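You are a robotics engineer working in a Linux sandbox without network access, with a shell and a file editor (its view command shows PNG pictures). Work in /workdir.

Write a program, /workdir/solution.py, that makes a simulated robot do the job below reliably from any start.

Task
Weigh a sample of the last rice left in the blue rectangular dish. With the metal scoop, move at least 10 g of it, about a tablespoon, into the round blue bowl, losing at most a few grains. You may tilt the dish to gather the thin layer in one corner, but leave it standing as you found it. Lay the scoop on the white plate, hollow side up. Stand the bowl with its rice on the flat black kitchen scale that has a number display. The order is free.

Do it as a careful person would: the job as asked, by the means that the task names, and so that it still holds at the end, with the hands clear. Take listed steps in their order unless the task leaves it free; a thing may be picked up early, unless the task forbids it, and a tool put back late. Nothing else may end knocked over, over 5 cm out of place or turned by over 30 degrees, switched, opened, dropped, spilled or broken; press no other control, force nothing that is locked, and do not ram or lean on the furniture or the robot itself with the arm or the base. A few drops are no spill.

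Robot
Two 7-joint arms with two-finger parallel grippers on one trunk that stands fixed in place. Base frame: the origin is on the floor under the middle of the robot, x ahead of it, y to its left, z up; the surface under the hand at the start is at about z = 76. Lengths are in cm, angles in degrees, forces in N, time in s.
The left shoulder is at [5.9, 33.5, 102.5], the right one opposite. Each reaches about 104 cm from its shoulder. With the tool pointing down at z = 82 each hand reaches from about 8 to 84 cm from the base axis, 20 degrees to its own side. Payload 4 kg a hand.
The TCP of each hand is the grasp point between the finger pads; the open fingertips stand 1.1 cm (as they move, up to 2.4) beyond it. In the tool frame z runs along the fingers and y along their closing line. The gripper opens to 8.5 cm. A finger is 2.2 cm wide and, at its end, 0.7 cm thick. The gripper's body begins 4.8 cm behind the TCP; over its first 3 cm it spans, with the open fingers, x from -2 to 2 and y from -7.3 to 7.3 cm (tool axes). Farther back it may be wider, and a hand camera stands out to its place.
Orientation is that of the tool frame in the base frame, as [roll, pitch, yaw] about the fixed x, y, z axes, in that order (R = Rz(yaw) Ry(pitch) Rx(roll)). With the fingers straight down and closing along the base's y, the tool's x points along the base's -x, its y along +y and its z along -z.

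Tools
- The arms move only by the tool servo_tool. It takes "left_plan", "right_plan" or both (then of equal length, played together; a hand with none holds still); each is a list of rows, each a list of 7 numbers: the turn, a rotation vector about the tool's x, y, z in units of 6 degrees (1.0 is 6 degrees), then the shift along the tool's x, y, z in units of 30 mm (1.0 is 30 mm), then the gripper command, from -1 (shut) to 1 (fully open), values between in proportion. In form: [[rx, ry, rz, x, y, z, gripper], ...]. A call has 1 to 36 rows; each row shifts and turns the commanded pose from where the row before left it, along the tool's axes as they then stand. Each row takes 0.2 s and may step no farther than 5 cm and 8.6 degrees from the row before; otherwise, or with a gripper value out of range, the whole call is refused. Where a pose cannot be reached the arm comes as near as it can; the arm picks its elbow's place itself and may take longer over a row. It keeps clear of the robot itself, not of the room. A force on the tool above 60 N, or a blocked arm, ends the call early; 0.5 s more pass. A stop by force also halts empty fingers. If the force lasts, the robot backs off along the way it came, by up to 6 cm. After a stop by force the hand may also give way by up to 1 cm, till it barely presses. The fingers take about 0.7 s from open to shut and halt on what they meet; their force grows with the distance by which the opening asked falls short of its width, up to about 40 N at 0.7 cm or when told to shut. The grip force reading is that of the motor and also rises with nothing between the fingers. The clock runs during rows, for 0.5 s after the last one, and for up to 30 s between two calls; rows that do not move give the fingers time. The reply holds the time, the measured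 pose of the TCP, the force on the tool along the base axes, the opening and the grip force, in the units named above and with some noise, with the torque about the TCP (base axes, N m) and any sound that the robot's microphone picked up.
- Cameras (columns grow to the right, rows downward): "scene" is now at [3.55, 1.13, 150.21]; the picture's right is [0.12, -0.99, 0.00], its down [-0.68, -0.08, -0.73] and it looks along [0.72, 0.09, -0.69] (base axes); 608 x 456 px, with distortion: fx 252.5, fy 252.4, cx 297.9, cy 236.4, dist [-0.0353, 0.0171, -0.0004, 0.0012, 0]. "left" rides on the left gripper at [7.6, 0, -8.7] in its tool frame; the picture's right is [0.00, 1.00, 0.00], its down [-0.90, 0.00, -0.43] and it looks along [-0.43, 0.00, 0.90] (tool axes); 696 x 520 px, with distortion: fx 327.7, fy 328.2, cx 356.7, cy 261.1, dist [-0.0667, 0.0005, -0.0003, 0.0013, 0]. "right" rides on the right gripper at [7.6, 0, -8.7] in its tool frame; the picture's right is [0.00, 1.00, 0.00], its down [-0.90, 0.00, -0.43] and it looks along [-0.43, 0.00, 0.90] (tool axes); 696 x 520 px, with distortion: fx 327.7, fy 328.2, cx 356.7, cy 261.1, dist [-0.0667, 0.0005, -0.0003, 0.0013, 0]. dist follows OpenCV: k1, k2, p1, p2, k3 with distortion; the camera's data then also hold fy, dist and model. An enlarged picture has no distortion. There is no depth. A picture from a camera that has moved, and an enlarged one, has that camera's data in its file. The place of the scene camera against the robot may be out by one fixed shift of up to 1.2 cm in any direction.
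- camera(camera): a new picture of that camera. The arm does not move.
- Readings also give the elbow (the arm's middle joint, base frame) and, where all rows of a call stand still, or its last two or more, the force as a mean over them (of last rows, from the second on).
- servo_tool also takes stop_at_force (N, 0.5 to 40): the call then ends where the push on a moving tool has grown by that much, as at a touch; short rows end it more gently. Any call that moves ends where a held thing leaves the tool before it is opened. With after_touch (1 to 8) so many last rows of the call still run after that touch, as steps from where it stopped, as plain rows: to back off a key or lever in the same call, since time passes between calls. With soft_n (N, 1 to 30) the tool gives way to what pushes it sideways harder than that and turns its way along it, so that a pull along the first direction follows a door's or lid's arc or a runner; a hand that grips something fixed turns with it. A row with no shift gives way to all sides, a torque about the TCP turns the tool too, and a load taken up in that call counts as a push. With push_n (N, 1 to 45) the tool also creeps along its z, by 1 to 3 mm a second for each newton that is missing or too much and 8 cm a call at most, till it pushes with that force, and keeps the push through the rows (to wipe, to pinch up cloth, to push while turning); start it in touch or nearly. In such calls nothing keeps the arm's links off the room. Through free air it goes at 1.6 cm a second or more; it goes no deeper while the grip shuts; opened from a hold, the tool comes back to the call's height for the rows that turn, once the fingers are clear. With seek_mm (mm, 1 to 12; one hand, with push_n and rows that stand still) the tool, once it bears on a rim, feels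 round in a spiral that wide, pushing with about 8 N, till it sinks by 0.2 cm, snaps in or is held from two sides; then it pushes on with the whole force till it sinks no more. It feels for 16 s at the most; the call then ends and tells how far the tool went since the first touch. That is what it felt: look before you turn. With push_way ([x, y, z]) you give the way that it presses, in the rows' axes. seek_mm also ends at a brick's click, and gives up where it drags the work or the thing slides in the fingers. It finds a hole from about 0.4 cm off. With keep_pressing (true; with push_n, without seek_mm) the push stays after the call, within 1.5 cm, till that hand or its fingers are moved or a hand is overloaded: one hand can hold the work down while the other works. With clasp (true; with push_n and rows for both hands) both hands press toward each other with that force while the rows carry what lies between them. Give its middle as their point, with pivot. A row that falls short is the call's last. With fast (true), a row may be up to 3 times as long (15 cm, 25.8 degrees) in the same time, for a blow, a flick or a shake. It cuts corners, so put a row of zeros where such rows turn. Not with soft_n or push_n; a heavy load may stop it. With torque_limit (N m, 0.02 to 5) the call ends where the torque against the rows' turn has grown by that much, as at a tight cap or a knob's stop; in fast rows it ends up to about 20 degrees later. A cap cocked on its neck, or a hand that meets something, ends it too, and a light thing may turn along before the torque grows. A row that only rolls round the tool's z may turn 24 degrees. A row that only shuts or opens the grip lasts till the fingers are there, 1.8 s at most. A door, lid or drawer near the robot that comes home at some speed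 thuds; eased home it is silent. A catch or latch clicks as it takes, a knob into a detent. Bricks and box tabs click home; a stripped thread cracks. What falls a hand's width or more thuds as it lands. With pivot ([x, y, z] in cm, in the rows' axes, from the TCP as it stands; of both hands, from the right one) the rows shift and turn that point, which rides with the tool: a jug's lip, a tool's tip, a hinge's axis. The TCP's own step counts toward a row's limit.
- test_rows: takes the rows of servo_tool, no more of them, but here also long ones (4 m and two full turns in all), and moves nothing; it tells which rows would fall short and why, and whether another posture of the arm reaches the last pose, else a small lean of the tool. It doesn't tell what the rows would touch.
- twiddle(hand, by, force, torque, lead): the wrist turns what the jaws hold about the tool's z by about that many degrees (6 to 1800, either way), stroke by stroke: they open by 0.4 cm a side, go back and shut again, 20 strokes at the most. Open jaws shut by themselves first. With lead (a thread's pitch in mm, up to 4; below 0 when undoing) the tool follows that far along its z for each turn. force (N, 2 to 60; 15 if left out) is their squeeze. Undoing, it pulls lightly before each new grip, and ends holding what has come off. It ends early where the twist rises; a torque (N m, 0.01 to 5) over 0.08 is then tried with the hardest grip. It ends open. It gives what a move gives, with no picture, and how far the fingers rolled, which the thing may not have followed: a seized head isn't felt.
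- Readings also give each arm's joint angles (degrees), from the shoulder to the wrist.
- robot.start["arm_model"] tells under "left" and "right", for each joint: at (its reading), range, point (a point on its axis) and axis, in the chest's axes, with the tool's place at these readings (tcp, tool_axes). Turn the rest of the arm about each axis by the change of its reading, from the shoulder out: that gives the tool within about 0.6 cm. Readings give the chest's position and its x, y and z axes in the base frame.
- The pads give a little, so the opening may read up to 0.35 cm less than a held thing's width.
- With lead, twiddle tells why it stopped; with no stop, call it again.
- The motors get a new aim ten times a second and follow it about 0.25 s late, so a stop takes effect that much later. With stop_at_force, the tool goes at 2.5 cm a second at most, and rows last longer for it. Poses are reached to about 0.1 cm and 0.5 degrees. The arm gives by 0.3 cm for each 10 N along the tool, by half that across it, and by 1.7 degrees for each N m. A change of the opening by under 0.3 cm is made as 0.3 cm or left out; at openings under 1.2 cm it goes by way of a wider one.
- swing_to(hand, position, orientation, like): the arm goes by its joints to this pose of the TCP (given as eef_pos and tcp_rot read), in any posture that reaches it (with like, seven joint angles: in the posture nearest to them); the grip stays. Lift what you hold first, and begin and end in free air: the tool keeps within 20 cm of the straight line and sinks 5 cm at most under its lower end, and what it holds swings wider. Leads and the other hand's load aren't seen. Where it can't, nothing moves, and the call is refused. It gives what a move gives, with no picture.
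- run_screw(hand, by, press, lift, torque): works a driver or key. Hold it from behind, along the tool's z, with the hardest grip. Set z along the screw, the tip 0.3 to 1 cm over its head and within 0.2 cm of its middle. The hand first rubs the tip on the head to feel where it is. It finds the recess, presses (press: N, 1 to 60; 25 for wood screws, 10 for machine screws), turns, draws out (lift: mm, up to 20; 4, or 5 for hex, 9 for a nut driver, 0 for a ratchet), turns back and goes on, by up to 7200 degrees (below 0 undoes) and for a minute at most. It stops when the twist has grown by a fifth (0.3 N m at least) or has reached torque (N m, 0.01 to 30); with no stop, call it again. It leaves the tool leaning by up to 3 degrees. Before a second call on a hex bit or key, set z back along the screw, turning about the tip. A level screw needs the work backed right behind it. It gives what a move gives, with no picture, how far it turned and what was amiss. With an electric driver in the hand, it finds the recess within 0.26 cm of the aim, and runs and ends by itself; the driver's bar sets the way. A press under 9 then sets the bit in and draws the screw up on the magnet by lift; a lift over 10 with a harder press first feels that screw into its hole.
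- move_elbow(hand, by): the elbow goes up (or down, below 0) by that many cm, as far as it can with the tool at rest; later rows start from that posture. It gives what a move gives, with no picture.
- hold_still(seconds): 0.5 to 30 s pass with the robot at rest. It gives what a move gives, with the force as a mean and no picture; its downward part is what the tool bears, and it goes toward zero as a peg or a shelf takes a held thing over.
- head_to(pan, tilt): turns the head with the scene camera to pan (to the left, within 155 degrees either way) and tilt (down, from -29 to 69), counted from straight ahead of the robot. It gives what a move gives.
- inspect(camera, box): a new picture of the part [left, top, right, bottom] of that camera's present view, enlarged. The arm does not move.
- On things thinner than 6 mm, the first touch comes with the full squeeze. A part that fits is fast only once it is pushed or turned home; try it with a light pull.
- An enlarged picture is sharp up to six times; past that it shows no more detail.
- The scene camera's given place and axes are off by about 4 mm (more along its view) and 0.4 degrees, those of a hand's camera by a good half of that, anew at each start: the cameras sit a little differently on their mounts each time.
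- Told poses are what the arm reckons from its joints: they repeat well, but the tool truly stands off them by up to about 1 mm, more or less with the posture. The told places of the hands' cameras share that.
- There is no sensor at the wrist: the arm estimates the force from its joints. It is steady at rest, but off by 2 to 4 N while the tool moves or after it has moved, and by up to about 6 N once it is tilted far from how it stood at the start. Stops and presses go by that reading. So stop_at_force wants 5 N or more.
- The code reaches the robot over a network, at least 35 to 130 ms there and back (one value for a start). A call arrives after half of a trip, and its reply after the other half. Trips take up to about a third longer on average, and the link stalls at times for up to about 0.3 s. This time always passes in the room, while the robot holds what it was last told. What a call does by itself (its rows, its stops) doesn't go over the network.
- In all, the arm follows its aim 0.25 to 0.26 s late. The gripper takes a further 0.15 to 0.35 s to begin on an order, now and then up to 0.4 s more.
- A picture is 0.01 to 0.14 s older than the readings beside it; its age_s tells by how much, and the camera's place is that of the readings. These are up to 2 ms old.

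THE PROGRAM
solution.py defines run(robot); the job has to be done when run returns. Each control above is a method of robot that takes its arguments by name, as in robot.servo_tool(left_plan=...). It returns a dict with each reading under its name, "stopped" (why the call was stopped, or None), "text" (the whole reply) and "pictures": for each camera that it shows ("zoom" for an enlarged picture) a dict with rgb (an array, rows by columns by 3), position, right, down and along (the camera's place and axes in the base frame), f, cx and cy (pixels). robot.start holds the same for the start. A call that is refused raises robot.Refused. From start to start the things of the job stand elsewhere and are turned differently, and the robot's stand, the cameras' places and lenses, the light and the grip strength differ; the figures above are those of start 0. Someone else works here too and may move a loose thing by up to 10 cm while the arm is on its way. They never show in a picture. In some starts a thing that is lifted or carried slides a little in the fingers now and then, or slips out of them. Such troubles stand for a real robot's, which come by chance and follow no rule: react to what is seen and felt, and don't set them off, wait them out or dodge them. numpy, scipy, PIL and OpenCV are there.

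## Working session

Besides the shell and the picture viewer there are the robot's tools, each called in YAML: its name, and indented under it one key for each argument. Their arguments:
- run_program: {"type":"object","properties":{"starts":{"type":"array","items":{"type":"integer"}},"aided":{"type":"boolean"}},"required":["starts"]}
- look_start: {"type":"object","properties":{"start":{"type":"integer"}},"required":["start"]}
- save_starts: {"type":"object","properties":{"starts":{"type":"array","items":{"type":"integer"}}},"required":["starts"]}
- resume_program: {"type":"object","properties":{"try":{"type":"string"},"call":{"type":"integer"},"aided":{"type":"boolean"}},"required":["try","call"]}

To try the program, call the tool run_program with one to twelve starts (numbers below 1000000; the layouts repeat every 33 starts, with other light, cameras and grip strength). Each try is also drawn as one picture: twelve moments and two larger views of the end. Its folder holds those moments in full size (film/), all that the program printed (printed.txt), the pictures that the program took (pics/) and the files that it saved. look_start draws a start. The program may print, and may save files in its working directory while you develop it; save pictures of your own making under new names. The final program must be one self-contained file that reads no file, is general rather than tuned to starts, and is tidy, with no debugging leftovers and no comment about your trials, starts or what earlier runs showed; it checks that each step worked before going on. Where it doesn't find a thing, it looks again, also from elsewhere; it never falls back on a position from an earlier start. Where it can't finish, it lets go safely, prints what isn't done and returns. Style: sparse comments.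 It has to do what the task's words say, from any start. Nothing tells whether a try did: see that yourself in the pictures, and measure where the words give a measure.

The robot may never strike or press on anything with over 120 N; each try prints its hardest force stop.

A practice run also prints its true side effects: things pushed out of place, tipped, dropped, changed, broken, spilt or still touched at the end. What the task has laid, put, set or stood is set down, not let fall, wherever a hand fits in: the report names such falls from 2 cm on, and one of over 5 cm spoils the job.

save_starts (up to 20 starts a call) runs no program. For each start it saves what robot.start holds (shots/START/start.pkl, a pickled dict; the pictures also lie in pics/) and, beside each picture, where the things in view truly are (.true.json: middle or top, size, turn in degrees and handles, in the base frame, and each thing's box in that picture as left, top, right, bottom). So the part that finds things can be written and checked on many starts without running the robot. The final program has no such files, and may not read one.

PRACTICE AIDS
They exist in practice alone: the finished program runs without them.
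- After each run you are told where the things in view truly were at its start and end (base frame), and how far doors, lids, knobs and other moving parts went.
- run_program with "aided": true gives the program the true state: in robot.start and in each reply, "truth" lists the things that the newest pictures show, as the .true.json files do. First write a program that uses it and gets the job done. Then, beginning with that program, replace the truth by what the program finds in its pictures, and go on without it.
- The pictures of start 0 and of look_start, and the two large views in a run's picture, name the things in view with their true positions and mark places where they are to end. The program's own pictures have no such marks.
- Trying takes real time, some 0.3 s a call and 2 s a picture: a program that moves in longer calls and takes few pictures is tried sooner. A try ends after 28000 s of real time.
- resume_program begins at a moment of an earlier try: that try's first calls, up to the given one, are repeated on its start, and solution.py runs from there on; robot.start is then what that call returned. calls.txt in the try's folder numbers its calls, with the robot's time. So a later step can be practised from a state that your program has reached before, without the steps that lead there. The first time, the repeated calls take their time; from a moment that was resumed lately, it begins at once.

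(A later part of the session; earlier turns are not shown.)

```bash
cd /workdir && wc -l p_*.py && cat p_job.py
```

```text
   68 p_dev.py
   94 p_head.py
  743 p_job.py
  206 p_move.py
  271 p_see.py
   69 p_things.py
 1451 total
# ---------------------------------------------------------------- the job

AJAR = 0.15
GOOD_GRIP = (1.83, 2.16)    # the handle tapers, so the opening tells where the fingers sit on it
CLEAR = 12.5
PLATE_FLOOR = 0.8
PAN = np.array([1.8, 0.0, 1.8])
SCOOP_SHAPE = np.vstack([box_corners((0, 4.5, 9, 13.4), (-3.8, 3.8), [0]),
                         box_corners(np.linspace(-8.7, 13.4, 9), [0], [2])])
PRESS_SHAPE = np.vstack([box_corners([-1], (-12, 12), [8.5]), box_corners((5, 32), (-15, 15), (0, 11))])
DISH_BOXES = ((10.6, 9), (13, 4.8))
FINGERTIPS = box_corners((-1.1, 1.1), (-1.8, 1.8), [2.3])
SHUT_FINGERS = box_corners((-1.9, 1.9), (-2.5, 0, 2.5), [-3])

# One stroke: the lip's place along the dish, its height over the table, and the scoop's pitch.
STROKE = [(-3, 3, 42), (-2.5, 0.5, 42), (0, 0.5, 34), (3, 0.5, 27), (6, 0.5, 20), (8.4, 0.5, 16), (8.2, 1.2, 14),
          (8.2, 3, 10), (8.2, 5, 8)]
LANES = (-0.5, -2.8, -1.5)

# Square cm of visible rice: worth a trip to the bowl, a fair load, carried in all, and in the bowl for over 10 g.
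SOME_RICE, FAIR_LOAD, ENOUGH_CARRIED, ENOUGH_IN_BOWL = 4.0, 5.5, 12.0, 38.0


def lip_at(frame, x, y, z, pitch):
    return frame @ shift(x, y, z) @ turn("y", pitch) @ shift(*-LIP)


def rolled(frame, z, angle, slope=50):
    """The scoop with its lip at height z, rolled about a sloping axis through the lip."""
    return frame @ shift(0, 0, z) @ turn("y", slope) @ turn("x", -angle) @ turn("y", -27.6) @ shift(*-LIP)


def gap_to_box(frame, half, points):
    """The distance of each point from a rectangle, below 0 inside it."""
    outside = np.abs(apply(inv(frame), points)[..., :2]) - half
    return norm(np.maximum(outside, 0), axis=-1) + np.minimum(outside.max(-1), 0)


def outline_block(thing, pose):
    rim = np.vstack([curve for curve, _ in thing.curves(None)])
    return apply(pose, np.vstack([rim, rim * [0.6, 0.6, 0]]))


def pitch_of(scoop):
    return -np.degrees(np.arcsin(scoop[2, 0]))


def on_table(scoop):
    return scoop[2, 3] < TABLE + 0.4


def slanting_grasp(scoop):
    """The hand's pose on the handle from behind, steeper where the wrist would come too near the shoulder."""
    for lean in range(52, 43, -1):
        tool = hand_pose((scoop @ PINCH)[:3, 3], yaw_of(scoop) + 180, lean - pitch_of(scoop)) @ shift(0, 0, -0.8)
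        if wrist_reach("left", tool) > NEAREST:
            break
    return tool


def top_grasp(scoop, side=180):
    return hand_pose(apply(scoop, (-1.9, 0, 2.05)) + 0.7 * UP, yaw_of(scoop) + side)


class Job:
    def __init__(self, robot):
        self.robot = robot
        self.arms = Arms(robot)
        self.places = {}
        self.hints = []             # weak fits during a search; they count where several views agree
        self.unmoved = None         # the thing that a search has just found in its old place
        self.grip = None            # the scoop's pose in the left hand
        self.first_grip = None
        self.least_opening = GOOD_GRIP[0]
        self.unseen = False         # the last look could not tell how the scoop sits
        self.camera_error = np.eye(4)
        self.hold = None            # the bowl's pose in the right hand
        self.setbacks = 0
        self.strokes = 0
        self.deeper = 0.0
        self.load = 0.0
        self.carried = 0.0
        self.in_bowl = 0.0

    # ---- finding things

    def spot(self, view, thing, anywhere=False):
        """Update the thing's place from a view; False if it does not show there."""
        known = self.places.get(thing.name)
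        free = view.free.copy()
        for other in {BOWL.name: (DISH,), SCALE.name: (DISH, BOWL)}.get(thing.name, ()):
            if other.name in self.places:
                view.hide(outline_block(other, self.places[other.name]), 2 * (thing is not BOWL))
        if thing is SCOOP and BAR.name in self.places:
            view.hide(apply(self.places[BAR.name], PRESS_SHAPE))
        if thing is PLATE:
            view.hide_glare()
        if known is not None and not anywhere:
            box = known[:2, 3] - 12, known[:2, 3] + 12
        else:
            beside_dish = thing is PLATE or thing is SCOOP and known is None
            right = self.places[DISH.name][1, 3] + 10 if beside_dish else view.eye[1] - 48
            box = (44, right), (88, right + 96)
        if thing is SCOOP:
            thing = thing._replace(possible=self.could_lie)
        fit, enough = find(view, thing, *box), thing.enough
        if known is not None:
            same = fit_on_table(view, thing, known)
            if same.score > fit.score - 0.05 and same.seen > 0.3 and apart(same.pose, known)[0] < 1.2:
                fit, enough = same, enough * min(1, 0.45 + same.seen)
            if thing.name in ASKEW and (known[2, 3] > TABLE + 0.5 or anywhere and fit.score < enough + 0.05):
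                askew = self.find_askew(view, thing, known[:2, 3])
                if askew.score > max(fit.score + 0.05, thing.enough + 0.03):
                    fit = askew
        view.free = free
        if anywhere:
            enough *= 0.8 if sum(apart(fit.pose, hint)[0] < 1 for hint in self.hints) > 1 else 1
            self.hints.append(fit.pose)
            if thing.name == SCOOP.name and fit.seen < 0.6:
                return False
        if fit.score >= enough:
            self.places[thing.name] = fit.pose
        return fit.score >= enough

    def find_askew(self, view, thing, near):
        if thing.name == SCOOP.name:
            fit = find_in_dish(view, self.dish_frame())
            if fit.score > 0.76:
                return fit
        return best_of(find(view, way._replace(possible=thing.possible), near - 14, near + 14) for way in ASKEW[thing.name])

    def could_lie(self, scoop):
        """False where the scoop would be off the table's front or would pass through the dish's wall."""
        dish = self.places[DISH.name]
        keel = apply(scoop, np.vstack([HANDLE_AXIS, np.linspace(0, 1, 14)[:, None] * LIP]))
        gaps = gap_to_box(dish, (9.5, 8), keel[keel[:, 2] < TABLE + 4.5])
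        return apply(scoop, (3, 0, 0))[0] > dish[0, 3] - 10 and not (any(gaps < -1) and any(gaps > 1))

    def search(self, hand, thing):
        """Look for the thing from above, from several places."""
        known = self.places.get(thing.name)
        x, y = (62, SHOULDER[hand][1]) if known is None else known[:2, 3]
        self.hints = []
        for dx, dy in ((0, 0), (0, 16), (0, -16), (9, 0), (-7, 0)):
            view = self.view_from_above(hand, x + dx, y + dy)
            if self.spot(view, thing, anywhere=True):
                return view
        raise Setback(f"the {thing.name} was not found")

    def in_sight(self, hand, view, thing):
        """Follow the thing in a close view; False if the hand had to go and search for it."""
        before, trusted = self.places[thing.name], self.unmoved is thing
        self.unmoved = None
        if self.spot(view, thing) or trusted:
            return True
        self.search(hand, thing)
        if apart(before, self.places[thing.name])[0] < 2:
            self.unmoved = thing
        return False

    def view_from_above(self, hand, x, y):
        if hand == "right" and self.hold is not None:
            self.carry_bowl(shift(-5, 0, 12) @ self.bowl_aloft(x, y), cm=2.5)
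            return self.look_past_bowl()
        if hand == "right" and self.grip is not None:
            self.wait_over_dish()
        self.rise(hand, TABLE + 16)
        beside_scoop = hand == "left" and self.grip is not None
        pose = self.arms.overlook(hand, x - 20 * beside_scoop, y, 100 if hand == "left" else -70)
        self.arms.move(hand, pose, by_joints=True)
        return self.look_past_scoop() if beside_scoop else self.arms.look(hand)

    def rise(self, hand, height=TABLE + 24):
        tool = self.arms.pose(hand)
        if tool[2, 3] < height - 1:
            self.arms.move(hand, within_reach(hand, shift(0, 0, height - tool[2, 3]) @ tool))

    def lookout(self):
        """From here the right hand sees into the bowl and leaves room for the scoop."""
        bowl = self.places[BOWL.name][:3, 3]
        return self.arms.aim("right", bowl + [-10, -19, 45], bowl, -70)

    def survey(self):
        arms = self.arms
        arms.unwind("left", arms.overlook("left", 62, 32, 10))
        arms.unwind("right", arms.overlook("right", 62, -22, 0))
        views = {hand: arms.look(hand) for hand in SHOULDER}
        self.spot(views["right"], BAR)
        for hand, thing in (("left", DISH), ("right", SCALE), ("right", BOWL), ("left", SCOOP), ("left", PLATE)):
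            if not self.spot(views[hand], thing) and not (thing is DISH and self.spot(views["right"], thing)):
                self.search(hand, thing)

    # ---- taking the scoop

    def behind_row(self, points):
        """How far the points reach past the row of dishes, toward the tall appliances at the back."""
        return points[:, 0].max() - self.places[DISH.name][0, 3] - 15

    def gap(self, points):
        """How far the points stay from the dish and the plate, sideways, where they are not above them."""
        gaps = [20.0]
        low = points[points[:, 2] < TABLE + 6.8]
        if len(low):
            gaps += [gap_to_box(self.places[DISH.name], half, low).min() for half in DISH_BOXES]
        low = points[points[:, 2] < TABLE + 2.6]
        if len(low):
            gaps.append(norm(low[:, :2] - self.places[PLATE.name][:2, 3], axis=1).min() - 10)
        return min(gaps)

    def room(self, scoop, tool):
        """The clearance for the hand to come down on a scoop on the table and to lift it."""
        hand = apply(tool, HAND_SHAPE)
        return min(self.gap(hand), -self.behind_row(hand), self.gap(apply(scoop, SCOOP_SHAPE)) + 0.7)

    def working_grasp(self, scoop):
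        """The slanting grasp, or None where the arm cannot get there."""
        tool = slanting_grasp(scoop)
        if on_table(scoop):
            free = self.room(scoop, tool) > 0.3
        else:
            free = np.all(np.less(apart(scoop, self.rest()), (7, 40)))
        return tool if free and -115 < yaw_of(scoop) < 70 and NEAREST < wrist_reach("left", tool) < 66 else None

    def approach_scoop(self, pose_for, height):
        """Look from that height above the hand's pose on the scoop; gives the pose, or None if the scoop lies elsewhere."""
        arms = self.arms
        before = self.places[SCOOP.name]
        tool = pose_for(before)
        above = [within_reach("left", shift(0.5, 0, 14) @ tool), shift(0, 0, height) @ tool]
        arms.play({"left": arms.route("left", above, by_joints=True),
                   "right": arms.route("right", [self.lookout()], by_joints=True)})
        if not self.in_sight("left", arms.look("left"), SCOOP):
            return None
        scoop = self.places[SCOOP.name]
        if apart(scoop @ PINCH, before @ PINCH)[0] > 2 or apart(level(scoop), level(before))[1] > 12:
            self.rise("left", tool[2, 3] + 14)
            return None
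        better = pose_for(scoop)
        return level(scoop) @ inv(level(before)) @ tool if better is None else better

    def close_on_scoop(self, grasp_for):
        """Come down on the handle and shut; False if the scoop turned out to lie elsewhere."""
        arms = self.arms
        arms.fingers["left"] = AJAR
        tool = self.approach_scoop(grasp_for, 5)
        if tool is None:
            return False
        if arms.move("left", shift(0, 0, 2.8) @ tool, tool, cm=2, stop_at_force=10):
            arms.move("left", shift(0, 0, 0.3) @ arms.pose("left"))
        self.shut_on_handle()
        return True

    def shut_on_handle(self):
        if not 1.1 < self.arms.set_fingers("left", SHUT) < 2.7:
            raise Setback("the fingers missed the scoop's handle")
        self.grip = self.first_grip = inv(self.arms.pose("left")) @ self.places[SCOOP.name]

    def take_scoop(self):
        if self.setbacks:
            self.search("left", SCOOP)
        for _ in range(8):
            if self.working_grasp(self.places[SCOOP.name]) is None:
                self.turn_scoop_round()
            elif self.close_on_scoop(self.working_grasp):
                self.lift_for_work()
                return
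        raise Setback("the scoop could not be taken")

    def lift_scoop(self, height):
        tool = self.arms.pose("left")
        back = max(-0.3, self.behind_row(apply(tool @ self.grip, SCOOP_SHAPE)))
        self.arms.move("left", within_reach("left", shift(-back, 0, height) @ tool), cm=2.8)

    def lift_for_work(self):
        """Lift the scoop; if the grip is poor, or lets it sag at once, put it back and grip it again."""
        for tries_left in (3, 2, 1, 0):
            self.check_fresh_grip()
            place, opening = self.places[SCOOP.name], self.arms.opening("left")
            if GOOD_GRIP[0] < opening < GOOD_GRIP[1] or not tries_left:
                self.least_opening = min(GOOD_GRIP[0], opening - 0.15)
                self.lift_scoop(13)
                self.load = self.look_past_scoop().load * (not on_table(place))
                if not self.loose() or not tries_left:
                    return
            self.regrip(place if on_table(place) else self.rest())

    def regrip(self, place):
        arms = self.arms
        tool = self.laying_pose(place)
        arms.move("left", shift(0, 0, 1.5) @ tool, tool, cm=1, stop_at_force=8)
        if apart(arms.pose("left"), tool)[0] > 2:
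            arms.move("left", tool, cm=1, stop_at_force=12)
        arms.set_fingers("left", -0.2)
        self.grip, self.places[SCOOP.name] = None, place
        arms.move("left", slanting_grasp(place @ shift(0.4 * on_table(place), 0, 0)), cm=0.6, degrees=4, stop_at_force=8)
        self.shut_on_handle()

    def check_fresh_grip(self):
        """While the scoop still lies on the table, any height or pitch seen in it is the camera's error."""
        tool = self.arms.pose("left")
        self.look_past_scoop(margin=0)
        if self.slipped() or apart(self.grip @ PINCH, self.first_grip @ PINCH)[0] > 1.6:
            self.grip = None
            raise Setback("the fingers did not get a good grip on the scoop")
        if on_table(self.places[SCOOP.name]):
            seen = tool @ inv(self.camera_error) @ self.grip
            ray = seen[:3, 3] - (tool @ self.arms.mount["left"])[:3, 3]
            origin = seen[:3, 3] + ray * (TABLE + LYING[0][2, 3] - seen[2, 3]) / ray[2]
            true = motion([*origin, *swing(seen[:3, 0], seen[:3, 0] * [1, 1, 0])]) @ shift(*-seen[:3, 3]) @ seen
            cm, degrees = apart(seen, true)
            if cm < 1.2 and degrees < 3:
                self.camera_error = inv(tool) @ true @ inv(seen) @ tool
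                self.grip, self.places[SCOOP.name] = inv(tool) @ true, true
        self.first_grip = self.grip

    def free_places(self):
        """Places between the dish and the plate where the scoop could lie ready for the working grasp, best first."""
< truncated lines 325-427 >
...ange(-70, 11, 10)]
        return min(options, key=lambda place: abs(wrist_reach("left", place @ inv(self.first_grip)) - 40))

    def lay_scoop(self):
        self.hold_scoop_firmly()
        if self.load > 1:
            self.hover(DISH, lambda: lip_at(self.dish_frame(), 2, -1, CLEAR, 8), cm=2, degrees=4)
            self.tip_out(self.dish_frame() @ shift(2, -1, 0))
        self.hover(PLATE, lambda: shift(0, 0, 10) @ self.laying_pose(self.place_on_plate()) @ self.grip, by_joints=True)
        self.put_scoop_down(self.place_on_plate())
        view = self.search("left", SCOOP)
        scoop = self.places[SCOOP.name]
        view.hide(apply(scoop, SCOOP_SHAPE + [0, 0, 1.5]), 4)
        self.spot(view, PLATE)
        if norm((apply(scoop, (4.8, 0, 0)) - self.places[PLATE.name][:3, 3])[:2]) > 3.5:
            raise Setback("the scoop is not on the plate")

    # ---- scooping and pouring

    def carry(self, *poses, **options):
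        self.arms.move("left", *(pose @ inv(self.grip) for pose in poses), about=apply(self.grip, LIP), **options)

    def feel_scoop(self):
        if self.arms.opening("left") < 0.9:
            raise Setback("the scoop slipped out of the fingers")

    def slipped(self):
        sag = norm(swing(self.first_grip[:3, 0], self.grip[:3, 0]))
        return sag > 14 or apart(self.first_grip, self.grip)[1] > 32 or self.unseen

    def loose(self):
        return self.slipped() or self.arms.opening("left") < self.least_opening

    def rest(self):
        """The scoop lying in the dish, its handle on the rim."""
        return lip_at(self.dish_frame(), 7.6, self.lane(LANES[0]), 0.5, 13)

    def reseat(self):
        """Rest the scoop in the dish and take a fresh grip."""
        def above():
            return within_reach("left", shift(0, 0, 15) @ self.laying_pose(self.rest()))

        arms = self.arms
        hanging = -apply(arms.pose("left") @ self.grip, LIP)[2] + arms.pose("left")[2, 3]
        self.rise("left", TABLE + max(22, hanging + 10))
        arms.move("left", above(), cm=2.5, degrees=6, by_joints=self.load < 1)
        self.spot(self.look_past_scoop(), DISH)
        arms.move("left", above(), cm=2.5)
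        self.regrip(self.rest())
        self.lift_for_work()

    def look_past_scoop(self, margin=0.13):
        """Measure how the scoop sits in the fingers, and give the view with the scoop blanked out."""
        self.feel_scoop()
        view = self.arms.look("left")
        fit = fit_held_scoop(view, view.tool @ inv(self.camera_error) @ self.grip, margin)
        self.unseen = fit.score < 0.6
        if not self.unseen:
            self.grip = self.camera_error @ inv(view.tool) @ fit.pose
        view.load = grain_area(view, fit.pose @ shift(11.4, 0, 0.6), 3, 3.5, lambda x, y: (x < 1) & (np.abs(y) < 2.2))
        view.hide(apply(fit.pose, np.vstack([SCOOP_RIM, box_corners((0, 14), (-2.6, 2.6), (0, 2))])), 6)
        view.hide(apply(fit.pose, box_corners((-8.7, 0), (-1.2, 1.2), [2.3])), 6)
        return view

    def wait_over_dish(self):
        self.carry(lip_at(self.dish_frame(), -4, -1, CLEAR, 20), cm=3, by_joints=self.load < 1)

    def watch_bowl(self):
        view = self.arms.enlarge("right", self.places[BOWL.name][:3, 3] + 4 * UP, 16)
        view.hide(apply(self.arms.pose("left") @ self.grip, np.vstack([SCOOP_RIM, SCOOP_SHAPE])), 12)
        return view

    def hover(self, thing, pose_for, **options):
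        """Bring the scoop over the thing until a look finds both as they were expected, or the grip loose."""
        arms = self.arms
        for _ in range(6):
            if apart(arms.pose("right"), self.lookout())[0] > 2:
                arms.move("right", self.lookout(), by_joints=True)
            self.carry(pose_for(), **options)
            hand, view = "left", self.look_past_scoop()
            scoop = arms.pose("left") @ self.grip
            if self.loose() and thing is not PLATE:
                return False
            if thing is BOWL:
                hand, view = "right", self.watch_bowl()
            if self.in_sight(hand, view, thing) and norm((apply(scoop, LIP) - apply(pose_for(), LIP))[:2]) < 2.5:
                return True
        raise Setback(f"the scoop could not be brought over the {thing.name}")

    def dish_frame(self):
        """On the table under the dish's middle, with x along the dish toward the robot's right."""
        dish = self.places[DISH.name]
        return standing(*dish[:2, 3], -90 + wrap(2 * (yaw_of(dish) + 90)) / 2)

    def too_near_press(self, point):
        """How far to draw back a lip at that point so that the scoop's side clears the sandwich press's handle."""
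        if BAR.name not in self.places:
            return np.clip(point[0] - self.places[DISH.name][0, 3] - 0.5, 0, 3)
        x, y, _ = apply(inv(self.places[BAR.name]), point)
        return np.clip(x + 6.3, 0, 3) * (abs(y) < 20)

    def lane(self, wanted):
        return min(wanted, -self.too_near_press(self.places[DISH.name][:3, 3]))

    def dig(self):
        """One stroke along the dish's floor, which gathers the rice against the far end."""
        lane = LANES[self.strokes % len(LANES)]
        if self.hover(DISH, lambda: lip_at(self.dish_frame(), 0, lane, CLEAR, 24), by_joints=True):
            self.strokes += 1
            path = [lip_at(self.dish_frame(), x, self.lane(lane), z - self.deeper, pitch) for x, z, pitch in STROKE]
            self.carry(path[0], cm=2.5)
            self.carry(*path[1:], cm=0.8, degrees=3)
            self.carry(lip_at(self.dish_frame(), 7.5, self.lane(lane), CLEAR, 8), cm=1.5)
            self.load = self.look_past_scoop().load
            if self.load < FAIR_LOAD and not self.loose():
                self.deeper = min(0.5, self.deeper + 0.25)

    def pouring_frame(self):
        """On the table under the bowl, clear of the press, with x pointing away from the dish as reach allows."""
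        spot = self.places[BOWL.name][:3, 3] + [0, -1.2, 0]
        spot[0] -= self.too_near_press(spot)
        x, y, _ = spot - self.places[DISH.name][:3, 3] - [-2, 15, 0]
        first = np.clip(np.degrees(np.arctan2(y, x)), -100, -60)
        for yaw in np.arange(first, -45, 4):
            frame = standing(*spot[:2], yaw)
            if wrist_reach("left", rolled(frame, 0, 175) @ inv(self.grip)) < 62:
                break
        return frame

    def tip_out(self, frame):
        """The rice clings until the scoop is past upright, which the arm reaches by rolling it round its lip."""
        self.carry(*(rolled(frame, 6.5 - angle / 90, angle) for angle in range(0, 176, 25)), cm=3)
        self.carry(rolled(frame, 6.5, 175, 40), rolled(frame, 9.5, 175, 18), cm=2, degrees=4)
        self.load = 0.0
        self.look_past_scoop()
        self.carry(*(rolled(frame, CLEAR, angle) for angle in range(175, -1, -25)))

    def pour(self):
        if self.hover(BOWL, lambda: lip_at(self.pouring_frame(), 0, 0, CLEAR, 8), cm=2, degrees=4):
            self.carried += self.load
            self.tip_out(self.pouring_frame())
            before, self.in_bowl = self.in_bowl, self.rice_in_bowl()
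            if self.in_bowl < min(before + 1, ENOUGH_IN_BOWL):
                raise Setback("no more rice shows in the bowl")

    def rice_in_bowl(self):
        """Square cm of rice in the bowl, seen by the right hand while the scoop waits over the dish."""
        self.wait_over_dish()
        view = self.watch_bowl()
        if not self.spot(view, BOWL):
            self.search("right", BOWL)
            view = self.watch_bowl()
        return grain_area(view, self.places[BOWL.name] @ shift(0, 0, 1.8), 7, 7, lambda x, y: np.hypot(x, y) < 5.2)

    def hold_scoop_firmly(self):
        if self.grip is None:
            self.take_scoop()
        if self.loose():
            self.reseat()

    def move_rice(self):
        for _ in range(30):
            if self.carried > ENOUGH_CARRIED and self.in_bowl > ENOUGH_IN_BOWL:
                return
            self.hold_scoop_firmly()
            if self.load >= SOME_RICE:
                self.pour()
            elif self.strokes < 10:
                self.dig()
            else:
                break
        raise DeadEnd("too little rice reached the bowl")

    # ---- the bowl

    def way_out(self):
        """The shortest slide that takes the bowl from under the sandwich press's handle."""
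        centre = self.places[BOWL.name][:3, 3]
        if centre[2] > TABLE + 0.5:
            return np.zeros(3)
        if BAR.name not in self.places:
            return np.array([min(0, self.places[DISH.name][0, 3] - 3 - centre[0]), 0, 0])

        def cost(step):
            at = centre + step
            bar = gap_to_box(self.places[BAR.name] @ shift(2.6, 0, 0), (4, 11.5), at) - 7.5
            dish = min(gap_to_box(self.places[DISH.name], half, at) for half in DISH_BOXES) - 7.5
            scale = gap_to_box(self.places[SCALE.name], (11, 8.5), at) - 5.6
            return norm(step) + 10 * (max(0, 1.2 - bar) + max(0, 0.5 - dish) + max(0, 0.5 - scale))

        return min((np.array([x, y, 0]) for x in np.arange(-10, 0.1, 0.5) for y in np.arange(-6, 0.1, 0.5)), key=cost)

    def take_bowl(self):
        arms = self.arms
        grasp = RIM @ turn("y", -17) @ hand_pose((0, 0, 0), -90)
        arms.fingers["right"] = AJAR
        view = self.search("right", BOWL)
        self.spot(view, SCALE)
        self.spot(view, BAR)
        for _ in range(6):
            before = self.places[BOWL.name]
            arms.move("right", before @ grasp @ shift(0, 0, -14), before @ grasp @ shift(0, 0, -6), by_joints=True)
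            if self.in_sight("right", arms.look("right"), BOWL) and apart(before, self.places[BOWL.name])[0] < 1.5:
                break
        else:
            raise Setback("the bowl could not be taken")
        bowl = self.places[BOWL.name]
        arms.move("right", bowl @ grasp @ shift(0, 0, -4), bowl @ grasp, cm=2)
        if not 0.4 < arms.set_fingers("right", SHUT) < 2.4:
            raise Setback("the fingers missed the bowl's rim")
        self.hold = inv(arms.pose("right")) @ bowl
        out = shift(*self.way_out())
        del self.places[BOWL.name]
        self.carry_bowl(shift(0, 0, 0.25) @ out @ bowl, self.bowl_aloft(*(out @ bowl)[:2, 3]), cm=1.2)

    def bowl_aloft(self, x, y):
        """The bowl sags in the fingers, so it is carried with its far side turned up a little."""
        return shift(x, y, TABLE + 4.5) @ RIM @ turn("y", -6) @ inv(RIM)

    def carry_bowl(self, *poses, **options):
        self.arms.move("right", *(pose @ inv(self.hold) for pose in poses), **options)

    def look_past_bowl(self):
        view = self.arms.look("right")
        fit = fit_held_bowl(view, view.tool @ self.hold)
        if self.arms.opening("right") < 0.4 or fit.score < 0.55:
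            raise Setback("the bowl is not seen in the fingers")
        self.hold = inv(view.tool) @ fit.pose
        view.hide(apply(fit.pose, np.vstack([ring(7.5, 6.8), ring(7, 4), ring(4, 0)])), 6)
        return view

    def bring_bowl_over_scale(self):
        for _ in range(6):
            pan = apply(self.places[SCALE.name], PAN)
            x, y = (self.arms.pose("right") @ self.hold)[:2, 3]
            self.carry_bowl(self.bowl_aloft(min(x, pan[0]), pan[1] + np.clip(y - pan[1], -4, 4)),
                            self.bowl_aloft(*pan[:2]), cm=2.5)
            if self.in_sight("right", self.look_past_bowl(), SCALE):
                if norm(apply(self.places[SCALE.name], PAN) - pan) < 1.5:
                    return
        raise Setback("the scale was not found under the bowl")

    def put_bowl_down(self, point):
        arms = self.arms
        self.carry_bowl(shift(*point + 1.2 * UP), cm=1.5)
        self.carry_bowl(shift(*point - 0.3 * UP), cm=0.5, stop_at_force=9)
        arms.set_fingers("right", AJAR)
        self.hold = None
        self.places[BOWL.name] = shift(*point)
        arms.move("right", arms.pose("right") @ shift(0, 0, -12))

    def weigh(self):
        if self.hold is None:
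            self.take_bowl()
        self.bring_bowl_over_scale()
        self.put_bowl_down(apply(self.places[SCALE.name], PAN))
        self.spot(self.search("right", BOWL), SCALE)
        bowl = self.places[BOWL.name]
        if norm(bowl[:3, 3] - apply(self.places[SCALE.name], PAN)) > 3 or bowl[2, 2] < 0.99:
            raise Setback("the bowl does not stand on the scale")

    # ---- setbacks

    def regroup(self):
        """See what the hands still hold and lift them clear. What they have lost may lie askew under them."""
        arms = self.arms
        if self.grip is not None and arms.set_fingers("left", SHUT) < 0.9:
            self.places[SCOOP.name] = shift(0, 0, 1) @ level(arms.pose("left") @ self.grip)
            self.grip, self.load = None, 0.0
        if self.hold is not None and arms.set_fingers("right", SHUT) < 0.4:
            self.places[BOWL.name] = shift(0, 0, 1) @ level(arms.pose("right") @ self.hold)
            self.hold = None
        for hand, held in (("left", self.grip), ("right", self.hold)):
            if held is None:
                if arms.fingers[hand] < AJAR:
                    arms.set_fingers(hand, AJAR)
                self.withdraw(hand)
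        if self.grip is not None:
            self.rise("left")

    def withdraw(self, hand):
        """Take an empty hand up and to its own side, out of any awkward posture."""
        with suppress(Setback):
            self.rise(hand)
        self.arms.unwind(hand, self.arms.overlook(hand, 62, SHOULDER[hand][1], 100 if hand == "left" else -70))

    def let_go(self):
        """Put down whatever is still held."""
        if self.grip is not None:
            self.lay_scoop_at((self.free_places() + [self.place_on_plate()])[0])
        if self.hold is not None:
            pan = apply(self.places[SCALE.name], PAN)
            self.carry_bowl(self.bowl_aloft(*pan[:2]), cm=2.5)
            self.put_bowl_down(pan)

    def attempt(self, step, tries):
        for _ in range(tries):
            try:
                step()
                return True
            except Setback as setback:
                print(f"Setback: {setback}.")
                self.setbacks += 1
                if isinstance(setback, DeadEnd):
                    break
            try:
                self.regroup()
            except Setback as setback:
                print(f"Setback: {setback}.")
        return False


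def run(robot):
    job = Job(robot)
    if not job.attempt(job.survey, 2):
        print("Not done: any of the job, as not all of its things were found.")
        return
    if not job.attempt(job.move_rice, 8):
        print("Not done: moving 10 g of rice into the bowl.")
    if not job.attempt(job.lay_scoop, 5):
        print("Not done: laying the scoop on the plate.")
    if not job.attempt(job.weigh, 5):
        print("Not done: standing the bowl on the scale.")
    job.attempt(job.let_go, 2)
```

```bash
cd /workdir && sed -n 322,430p p_job.py
```

```text
            options = []
            for x in dish[0, 3] + np.arange(-3, 6, 2):
                for y in dish[1, 3] + np.arange(17, 45, 1.5):
                    place = standing(x, y, yaw) @ shift(-2.3, 0, 0) @ LYING[0]
                    shape = apply(place, SCOOP_SHAPE)
                    gap = self.gap(shape)
                    tool = self.working_grasp(place) if gap > 1 and self.behind_row(shape) < -2 else None
                    if tool is not None:
                        gap = min(gap, self.gap(apply(tool, HAND_SHAPE)), 4)
                        options.append((0.1 * np.hypot(x - middle[0], y - middle[1]) + 0.01 * abs(yaw + 20) - 2 * gap
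                                        + max(0, 31 - wrist_reach("left", tool)), place))
            rated += sorted(options, key=lambda option: option[0])[:1]
        return [place for _, place in sorted(rated, key=lambda option: option[0])]

    def turn_scoop_round(self):
        """Take the scoop from straight above and lay it down again with its handle toward the arm."""
        now = self.places[SCOOP.name]
        sides = [side for side in (180, 0) if not on_table(now) or self.room(now, top_grasp(now, side)) > 0.3]
        for place in self.free_places():
            for side in sides:
                if self.arms.can_reach("left", top_grasp(now, side), top_grasp(place, side)):
                    if self.close_on_scoop(lambda scoop: top_grasp(scoop, side)):
                        self.first_grip = inv(top_grasp(place, side)) @ place
                        self.lift_scoop(9)
                        self.lay_scoop_at(place)
                    return
        if on_table(now) and len(sides) < 2:
            self.slide_scoop_clear()
        else:
            for thing in (SCOOP, PLATE, DISH):
                self.search("left", thing)
            raise Setback("there was no room to turn the scoop round")

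    def pressing_pose(self, scoop):
        """Shut fingers standing in the scoop's hollow, as near its middle as the surroundings allow."""
        def merit(tool):
            return min(1.5, self.gap(apply(tool, SHUT_FINGERS)), -self.behind_row(apply(tool, HAND_SHAPE)))

        return max((hand_pose(apply(level(scoop), (x, y, 2.4)), 100) for y in (0, -0.8, 0.8) for x in (5.5, 8, 3, 10.5)),
                   key=merit)

    def way_clear(self, scoop):
        """The shortest slide that leaves room round the scoop's handle."""
        def cost(step):
            moved = shift(*step) @ scoop
            overhang = self.places[DISH.name][0, 3] - 5 - apply(moved, (4, 0, 0))[0]
            return norm(step) + 10 * max(0, 2.5 - self.room(moved, top_grasp(moved))) + 10 * max(0, overhang)

        return min((np.array([x, y, 0]) for x in range(-9, 10) for y in range(-9, 10)), key=cost)

    def slide_scoop_clear(self):
        arms = self.arms
        arms.fingers["left"] = SHUT
        tool = self.approach_scoop(self.pressing_pose, 9)
        if tool is None:
            return
        arms.move("left", shift(0, 0, 1.5) @ tool, tool, cm=1.5, stop_at_force=8)
        if apart(arms.pose("left"), tool)[0] > 1.5:
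            raise Setback("the fingers did not get into the scoop's hollow")
        slide = shift(*self.way_clear(self.places[SCOOP.name]))
        arms.move("left", slide @ arms.pose("left"), cm=0.6, push_n=8)
        self.places[SCOOP.name] = slide @ self.places[SCOOP.name]
        self.search("left", SCOOP)

    # ---- putting the scoop down

    def laying_pose(self, place):
        """The hand's pose that lays the scoop there; much sag or twist is left to the table to take out."""
        usual = place @ inv(self.first_grip)
        slip = Rotation.from_matrix((self.first_grip @ inv(self.grip))[:3, :3]).as_rotvec(degrees=True)
        tool = usual @ motion([0, 0, 0, *slip * min(1, 10 / (norm(slip) + 1e-9))])
        tool[:3, 3] += apply(place, HINGE) - apply(tool @ self.grip, HINGE)
        return shift(0, 0, max(0.05, place[2, 3] + 0.2 - apply(tool, FINGERTIPS)[:, 2].min())) @ tool

    def lay_scoop_at(self, place):
        """Any turning is done toward the table's front, away from the appliances."""
        def drawn_back(tool):
            return shift(min(0, self.places[DISH.name][0, 3] - 2 - apply(tool, middle)[0]), 0, 0) @ tool

        middle = apply(self.grip, (2.3, 0, 1.5))
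        above = shift(0, 0, 9) @ self.laying_pose(place)
        self.arms.move("left", drawn_back(self.arms.pose("left")))
        self.arms.move("left", drawn_back(above), above, degrees=7, about=middle, by_joints=True)
        self.put_scoop_down(place)

    def put_scoop_down(self, place):
        arms = self.arms
        self.feel_scoop()
        tool = self.laying_pose(place)
        arms.move("left", shift(0, 0, 2) @ tool, cm=2)
        arms.move("left", tool, cm=0.5, stop_at_force=12)
        arms.set_fingers("left", AJAR)
        self.grip = None
        self.places[SCOOP.name] = place
        arms.move("left", shift(0, 0, 4) @ tool, shift(0, 0, 12) @ tool, cm=3)

    def place_on_plate(self):
        x, y = self.places[PLATE.name][:2, 3]
        options = [standing(x, y, yaw) @ shift(-4.8, 0, PLATE_FLOOR) @ LYING[0] for yaw in range(-70, 11, 10)]
        return min(options, key=lambda place: abs(wrist_reach("left", place @ inv(self.first_grip)) - 40))

    def lay_scoop(self):
        self.hold_scoop_firmly()
        if self.load > 1:
            self.hover(DISH, lambda: lip_at(self.dish_frame(), 2, -1, CLEAR, 8), cm=2, degrees=4)
            self.tip_out(self.dish_frame() @ shift(2, -1, 0))
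        self.hover(PLATE, lambda: shift(0, 0, 10) @ self.laying_pose(self.place_on_plate()) @ self.grip, by_joints=True)
        self.put_scoop_down(self.place_on_plate())
        view = self.search("left", SCOOP)
```

View /workdir/v/a.png

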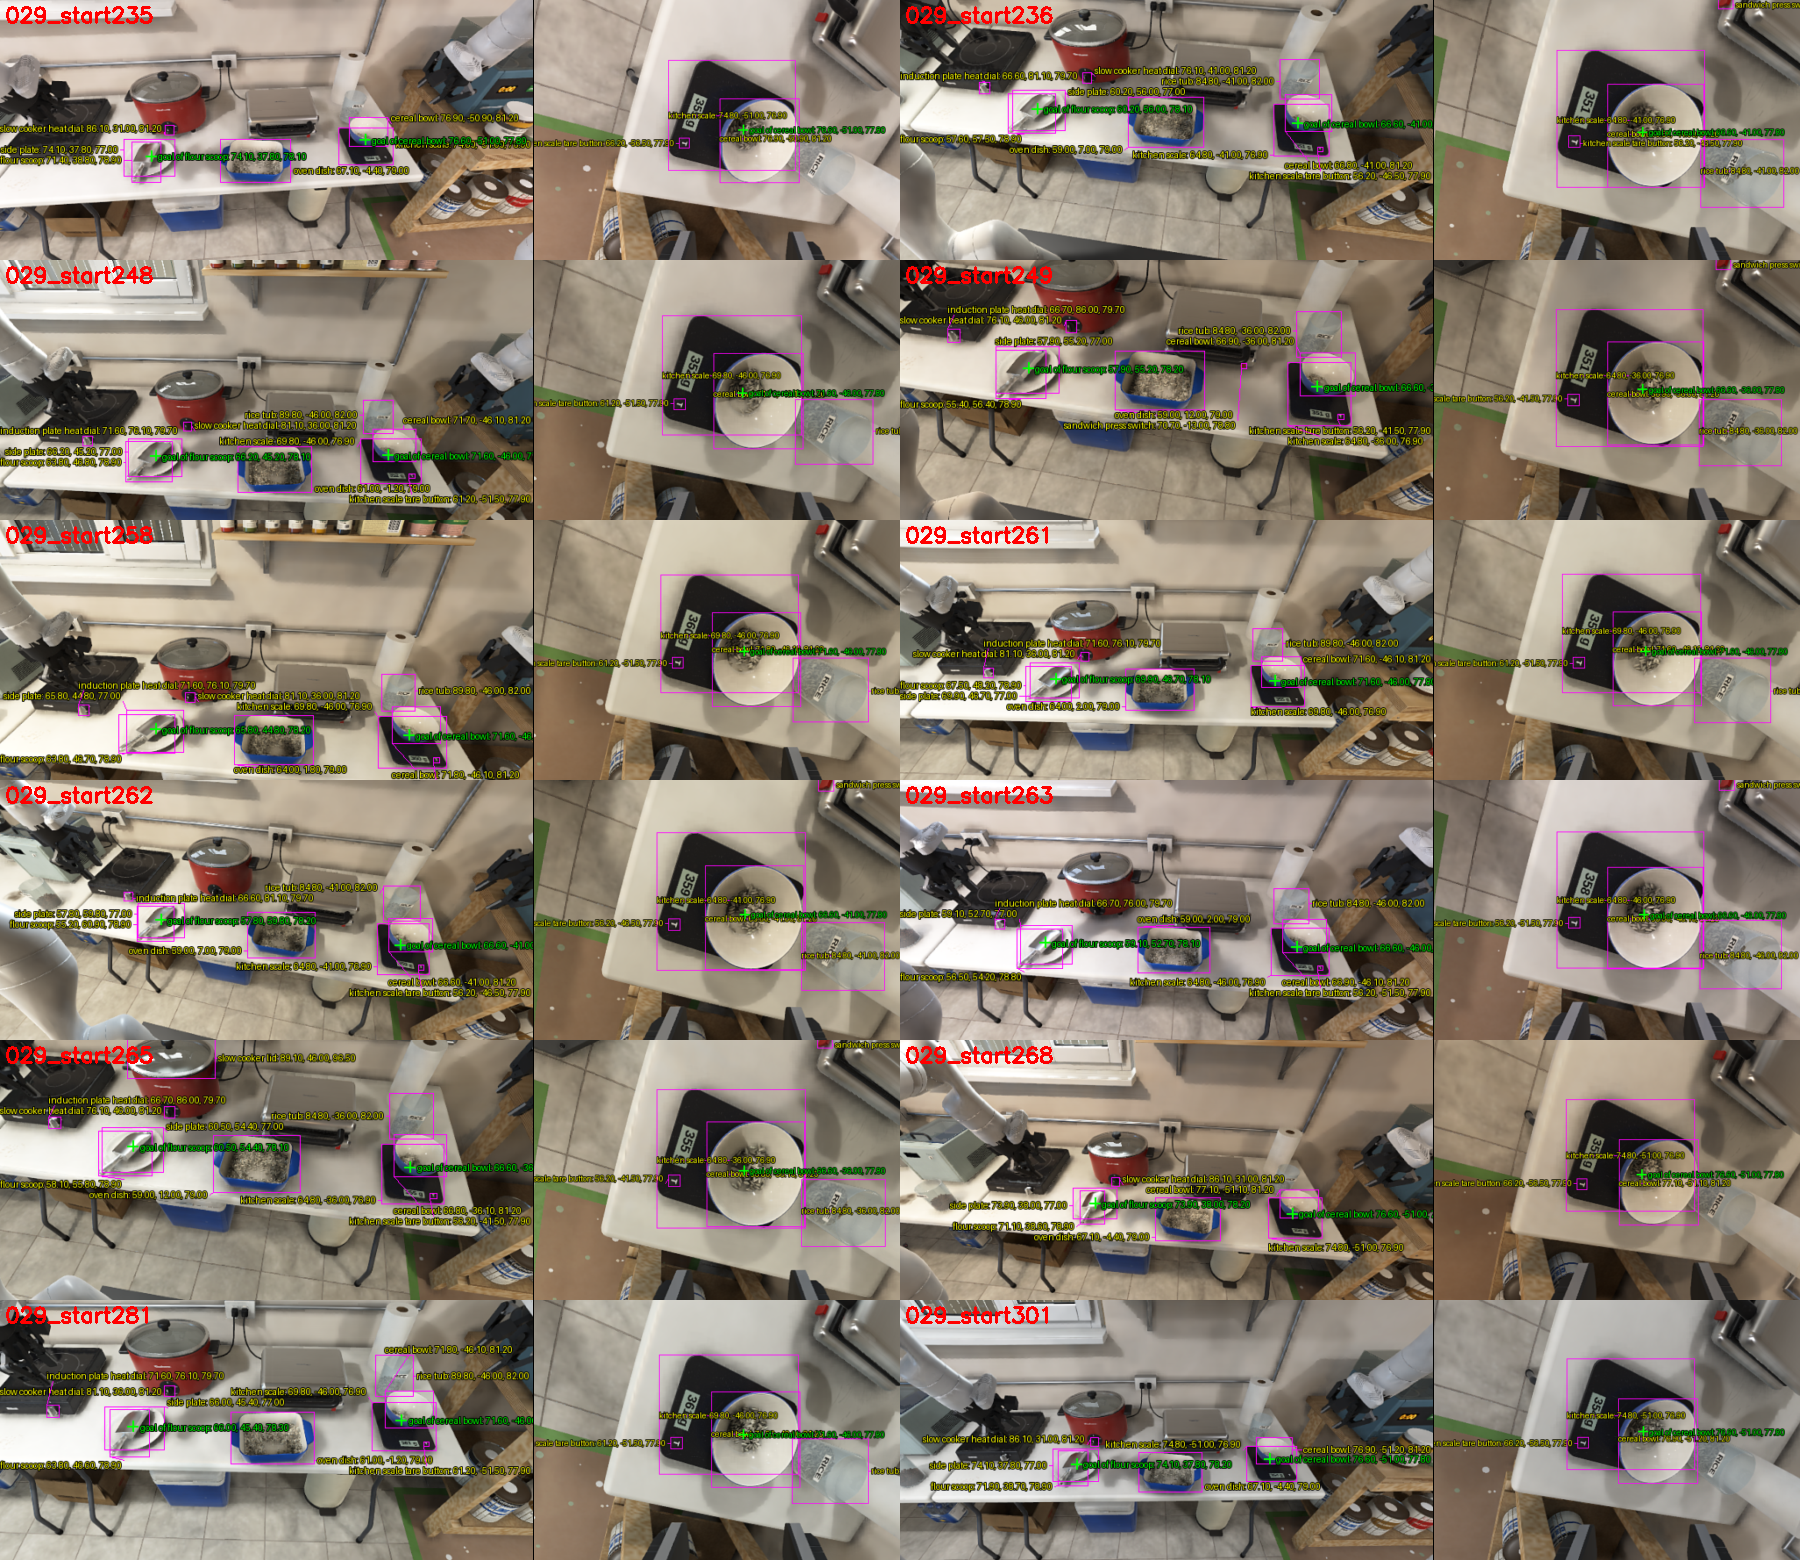

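```bash
cd /workdir && cat tr.py | head -40; for s in 261 268 281 249; do echo == $s; grep -n "stop\|plate" runs/029_start$s/log.txt | tail -8 | cut -c1-200; done
```

```text
import sys,pickle,glob
run,st,a,b=sys.argv[1:5]; names=sys.argv[5:] or ['flour scoop']
for n in range(int(a),int(b)+1):
    for f in glob.glob(f'runs/{run}_start{st}/[cs]{n:03d}.pkl'):
        r=pickle.load(open(f,'rb')); t=r.get('truth')
        if t:
            th={x['name']:x for x in (t['things'] if isinstance(t,dict) else t)}
            print(n,r.get('clock'),[(k,th[k].get('centre'),th[k].get('yaw'),th[k].get('tilt')) for k in names if k in th])
        else: print(n,r.get('clock'),'-')
== 261
15:    find plate 0.87 seen 1.00 [70.28 45.97] 0 ('err', array([-0.02, -0.13]), 177.0, 0)
16:    spot plate True [70.28 45.97]
95:    find plate 0.75 seen 0.42 [70.12 46.17] 0 ('err', array([-0.18,  0.07]), 177.0, 0)
96:    spot plate True [70.12 46.17]
110:    find plate 0.88 seen 0.78 [69.81 46.74] 0 ('err', array([-0.09,  0.04]), 169.0, 0)
111:    spot plate True [69.88 46.71]
== 268
15:    find plate 0.89 seen 1.00 [74.03 37.67] 0 ('err', array([-0.07, -0.13]), 92.0, 0)
16:    spot plate True [74.03 37.67]
99:#46 t=116.2  left rows=16 [67.49, 3.05, 83.36] F [2.3, 1.4, 1.6] op 1.77 33.0 [12, 62, 9, 56, -53, 71, 112] stopped in row 16 (left hand): the force on the tool changed by as much as was asked; the
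115:    find plate 0.68 seen 0.35 [74.01 37.86] 0 ('err', array([-0.09,  0.06]), 92.0, 0)
116:    spot plate True [74.01 37.85]
130:    find plate 0.94 seen 0.82 [74.08 38.07] 0 ('err', array([0.18, 0.07]), 90.0, 0)
131:    spot plate True [74.05 38.08]
== 281
15:    find plate 0.88 seen 1.00 [66.14 45.14] 0 ('err', array([-0.06, -0.06]), -18.0, 0)
16:    spot plate True [66.14 45.14]
27:#10 t=34.3  left rows=5 [59.59, 24.36, 89.76] F [1.3, 0.1, 0.1] op 0.0 20.8 [3, 30, -11, 132, -19, -36, 14] stopped in row 5 (left hand): the held thing left the tool; the commanded pose is now the
29:Setback: a move was stopped (stopped in row 5 (left hand): the held thing left the tool; the commanded pose is now the measured one).
152:    find plate 0.59 seen 0.34 [66.2  45.45] 0 ('err', array([-0.  ,  0.25]), -18.0, 0)
153:    spot plate True [66.42 45.21]
167:    find plate 0.80 seen 0.78 [66.11 45.31] 0 ('err', array([ 0.11, -0.09]), -20.0, 0)
168:    spot plate True [66.16 45.24]
== 249
15:    find plate 0.69 seen 1.00 [58.17 54.7 ] 0 ('err', array([ 0.07, -0.2 ]), 60.0, 0)
16:    spot plate True [58.17 54.7 ]
111:    find plate 0.67 seen 0.35 [58.29 54.85] 0 ('err', array([ 0.19, -0.05]), 60.0, 0)
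112:    spot plate True [58.44 54.82]
126:    find plate 0.88 seen 0.79 [57.87 55.2 ] 0 ('err', array([-0.03, -0.  ]), 57.0, 0)
127:    spot plate True [57.89 55.17]
```

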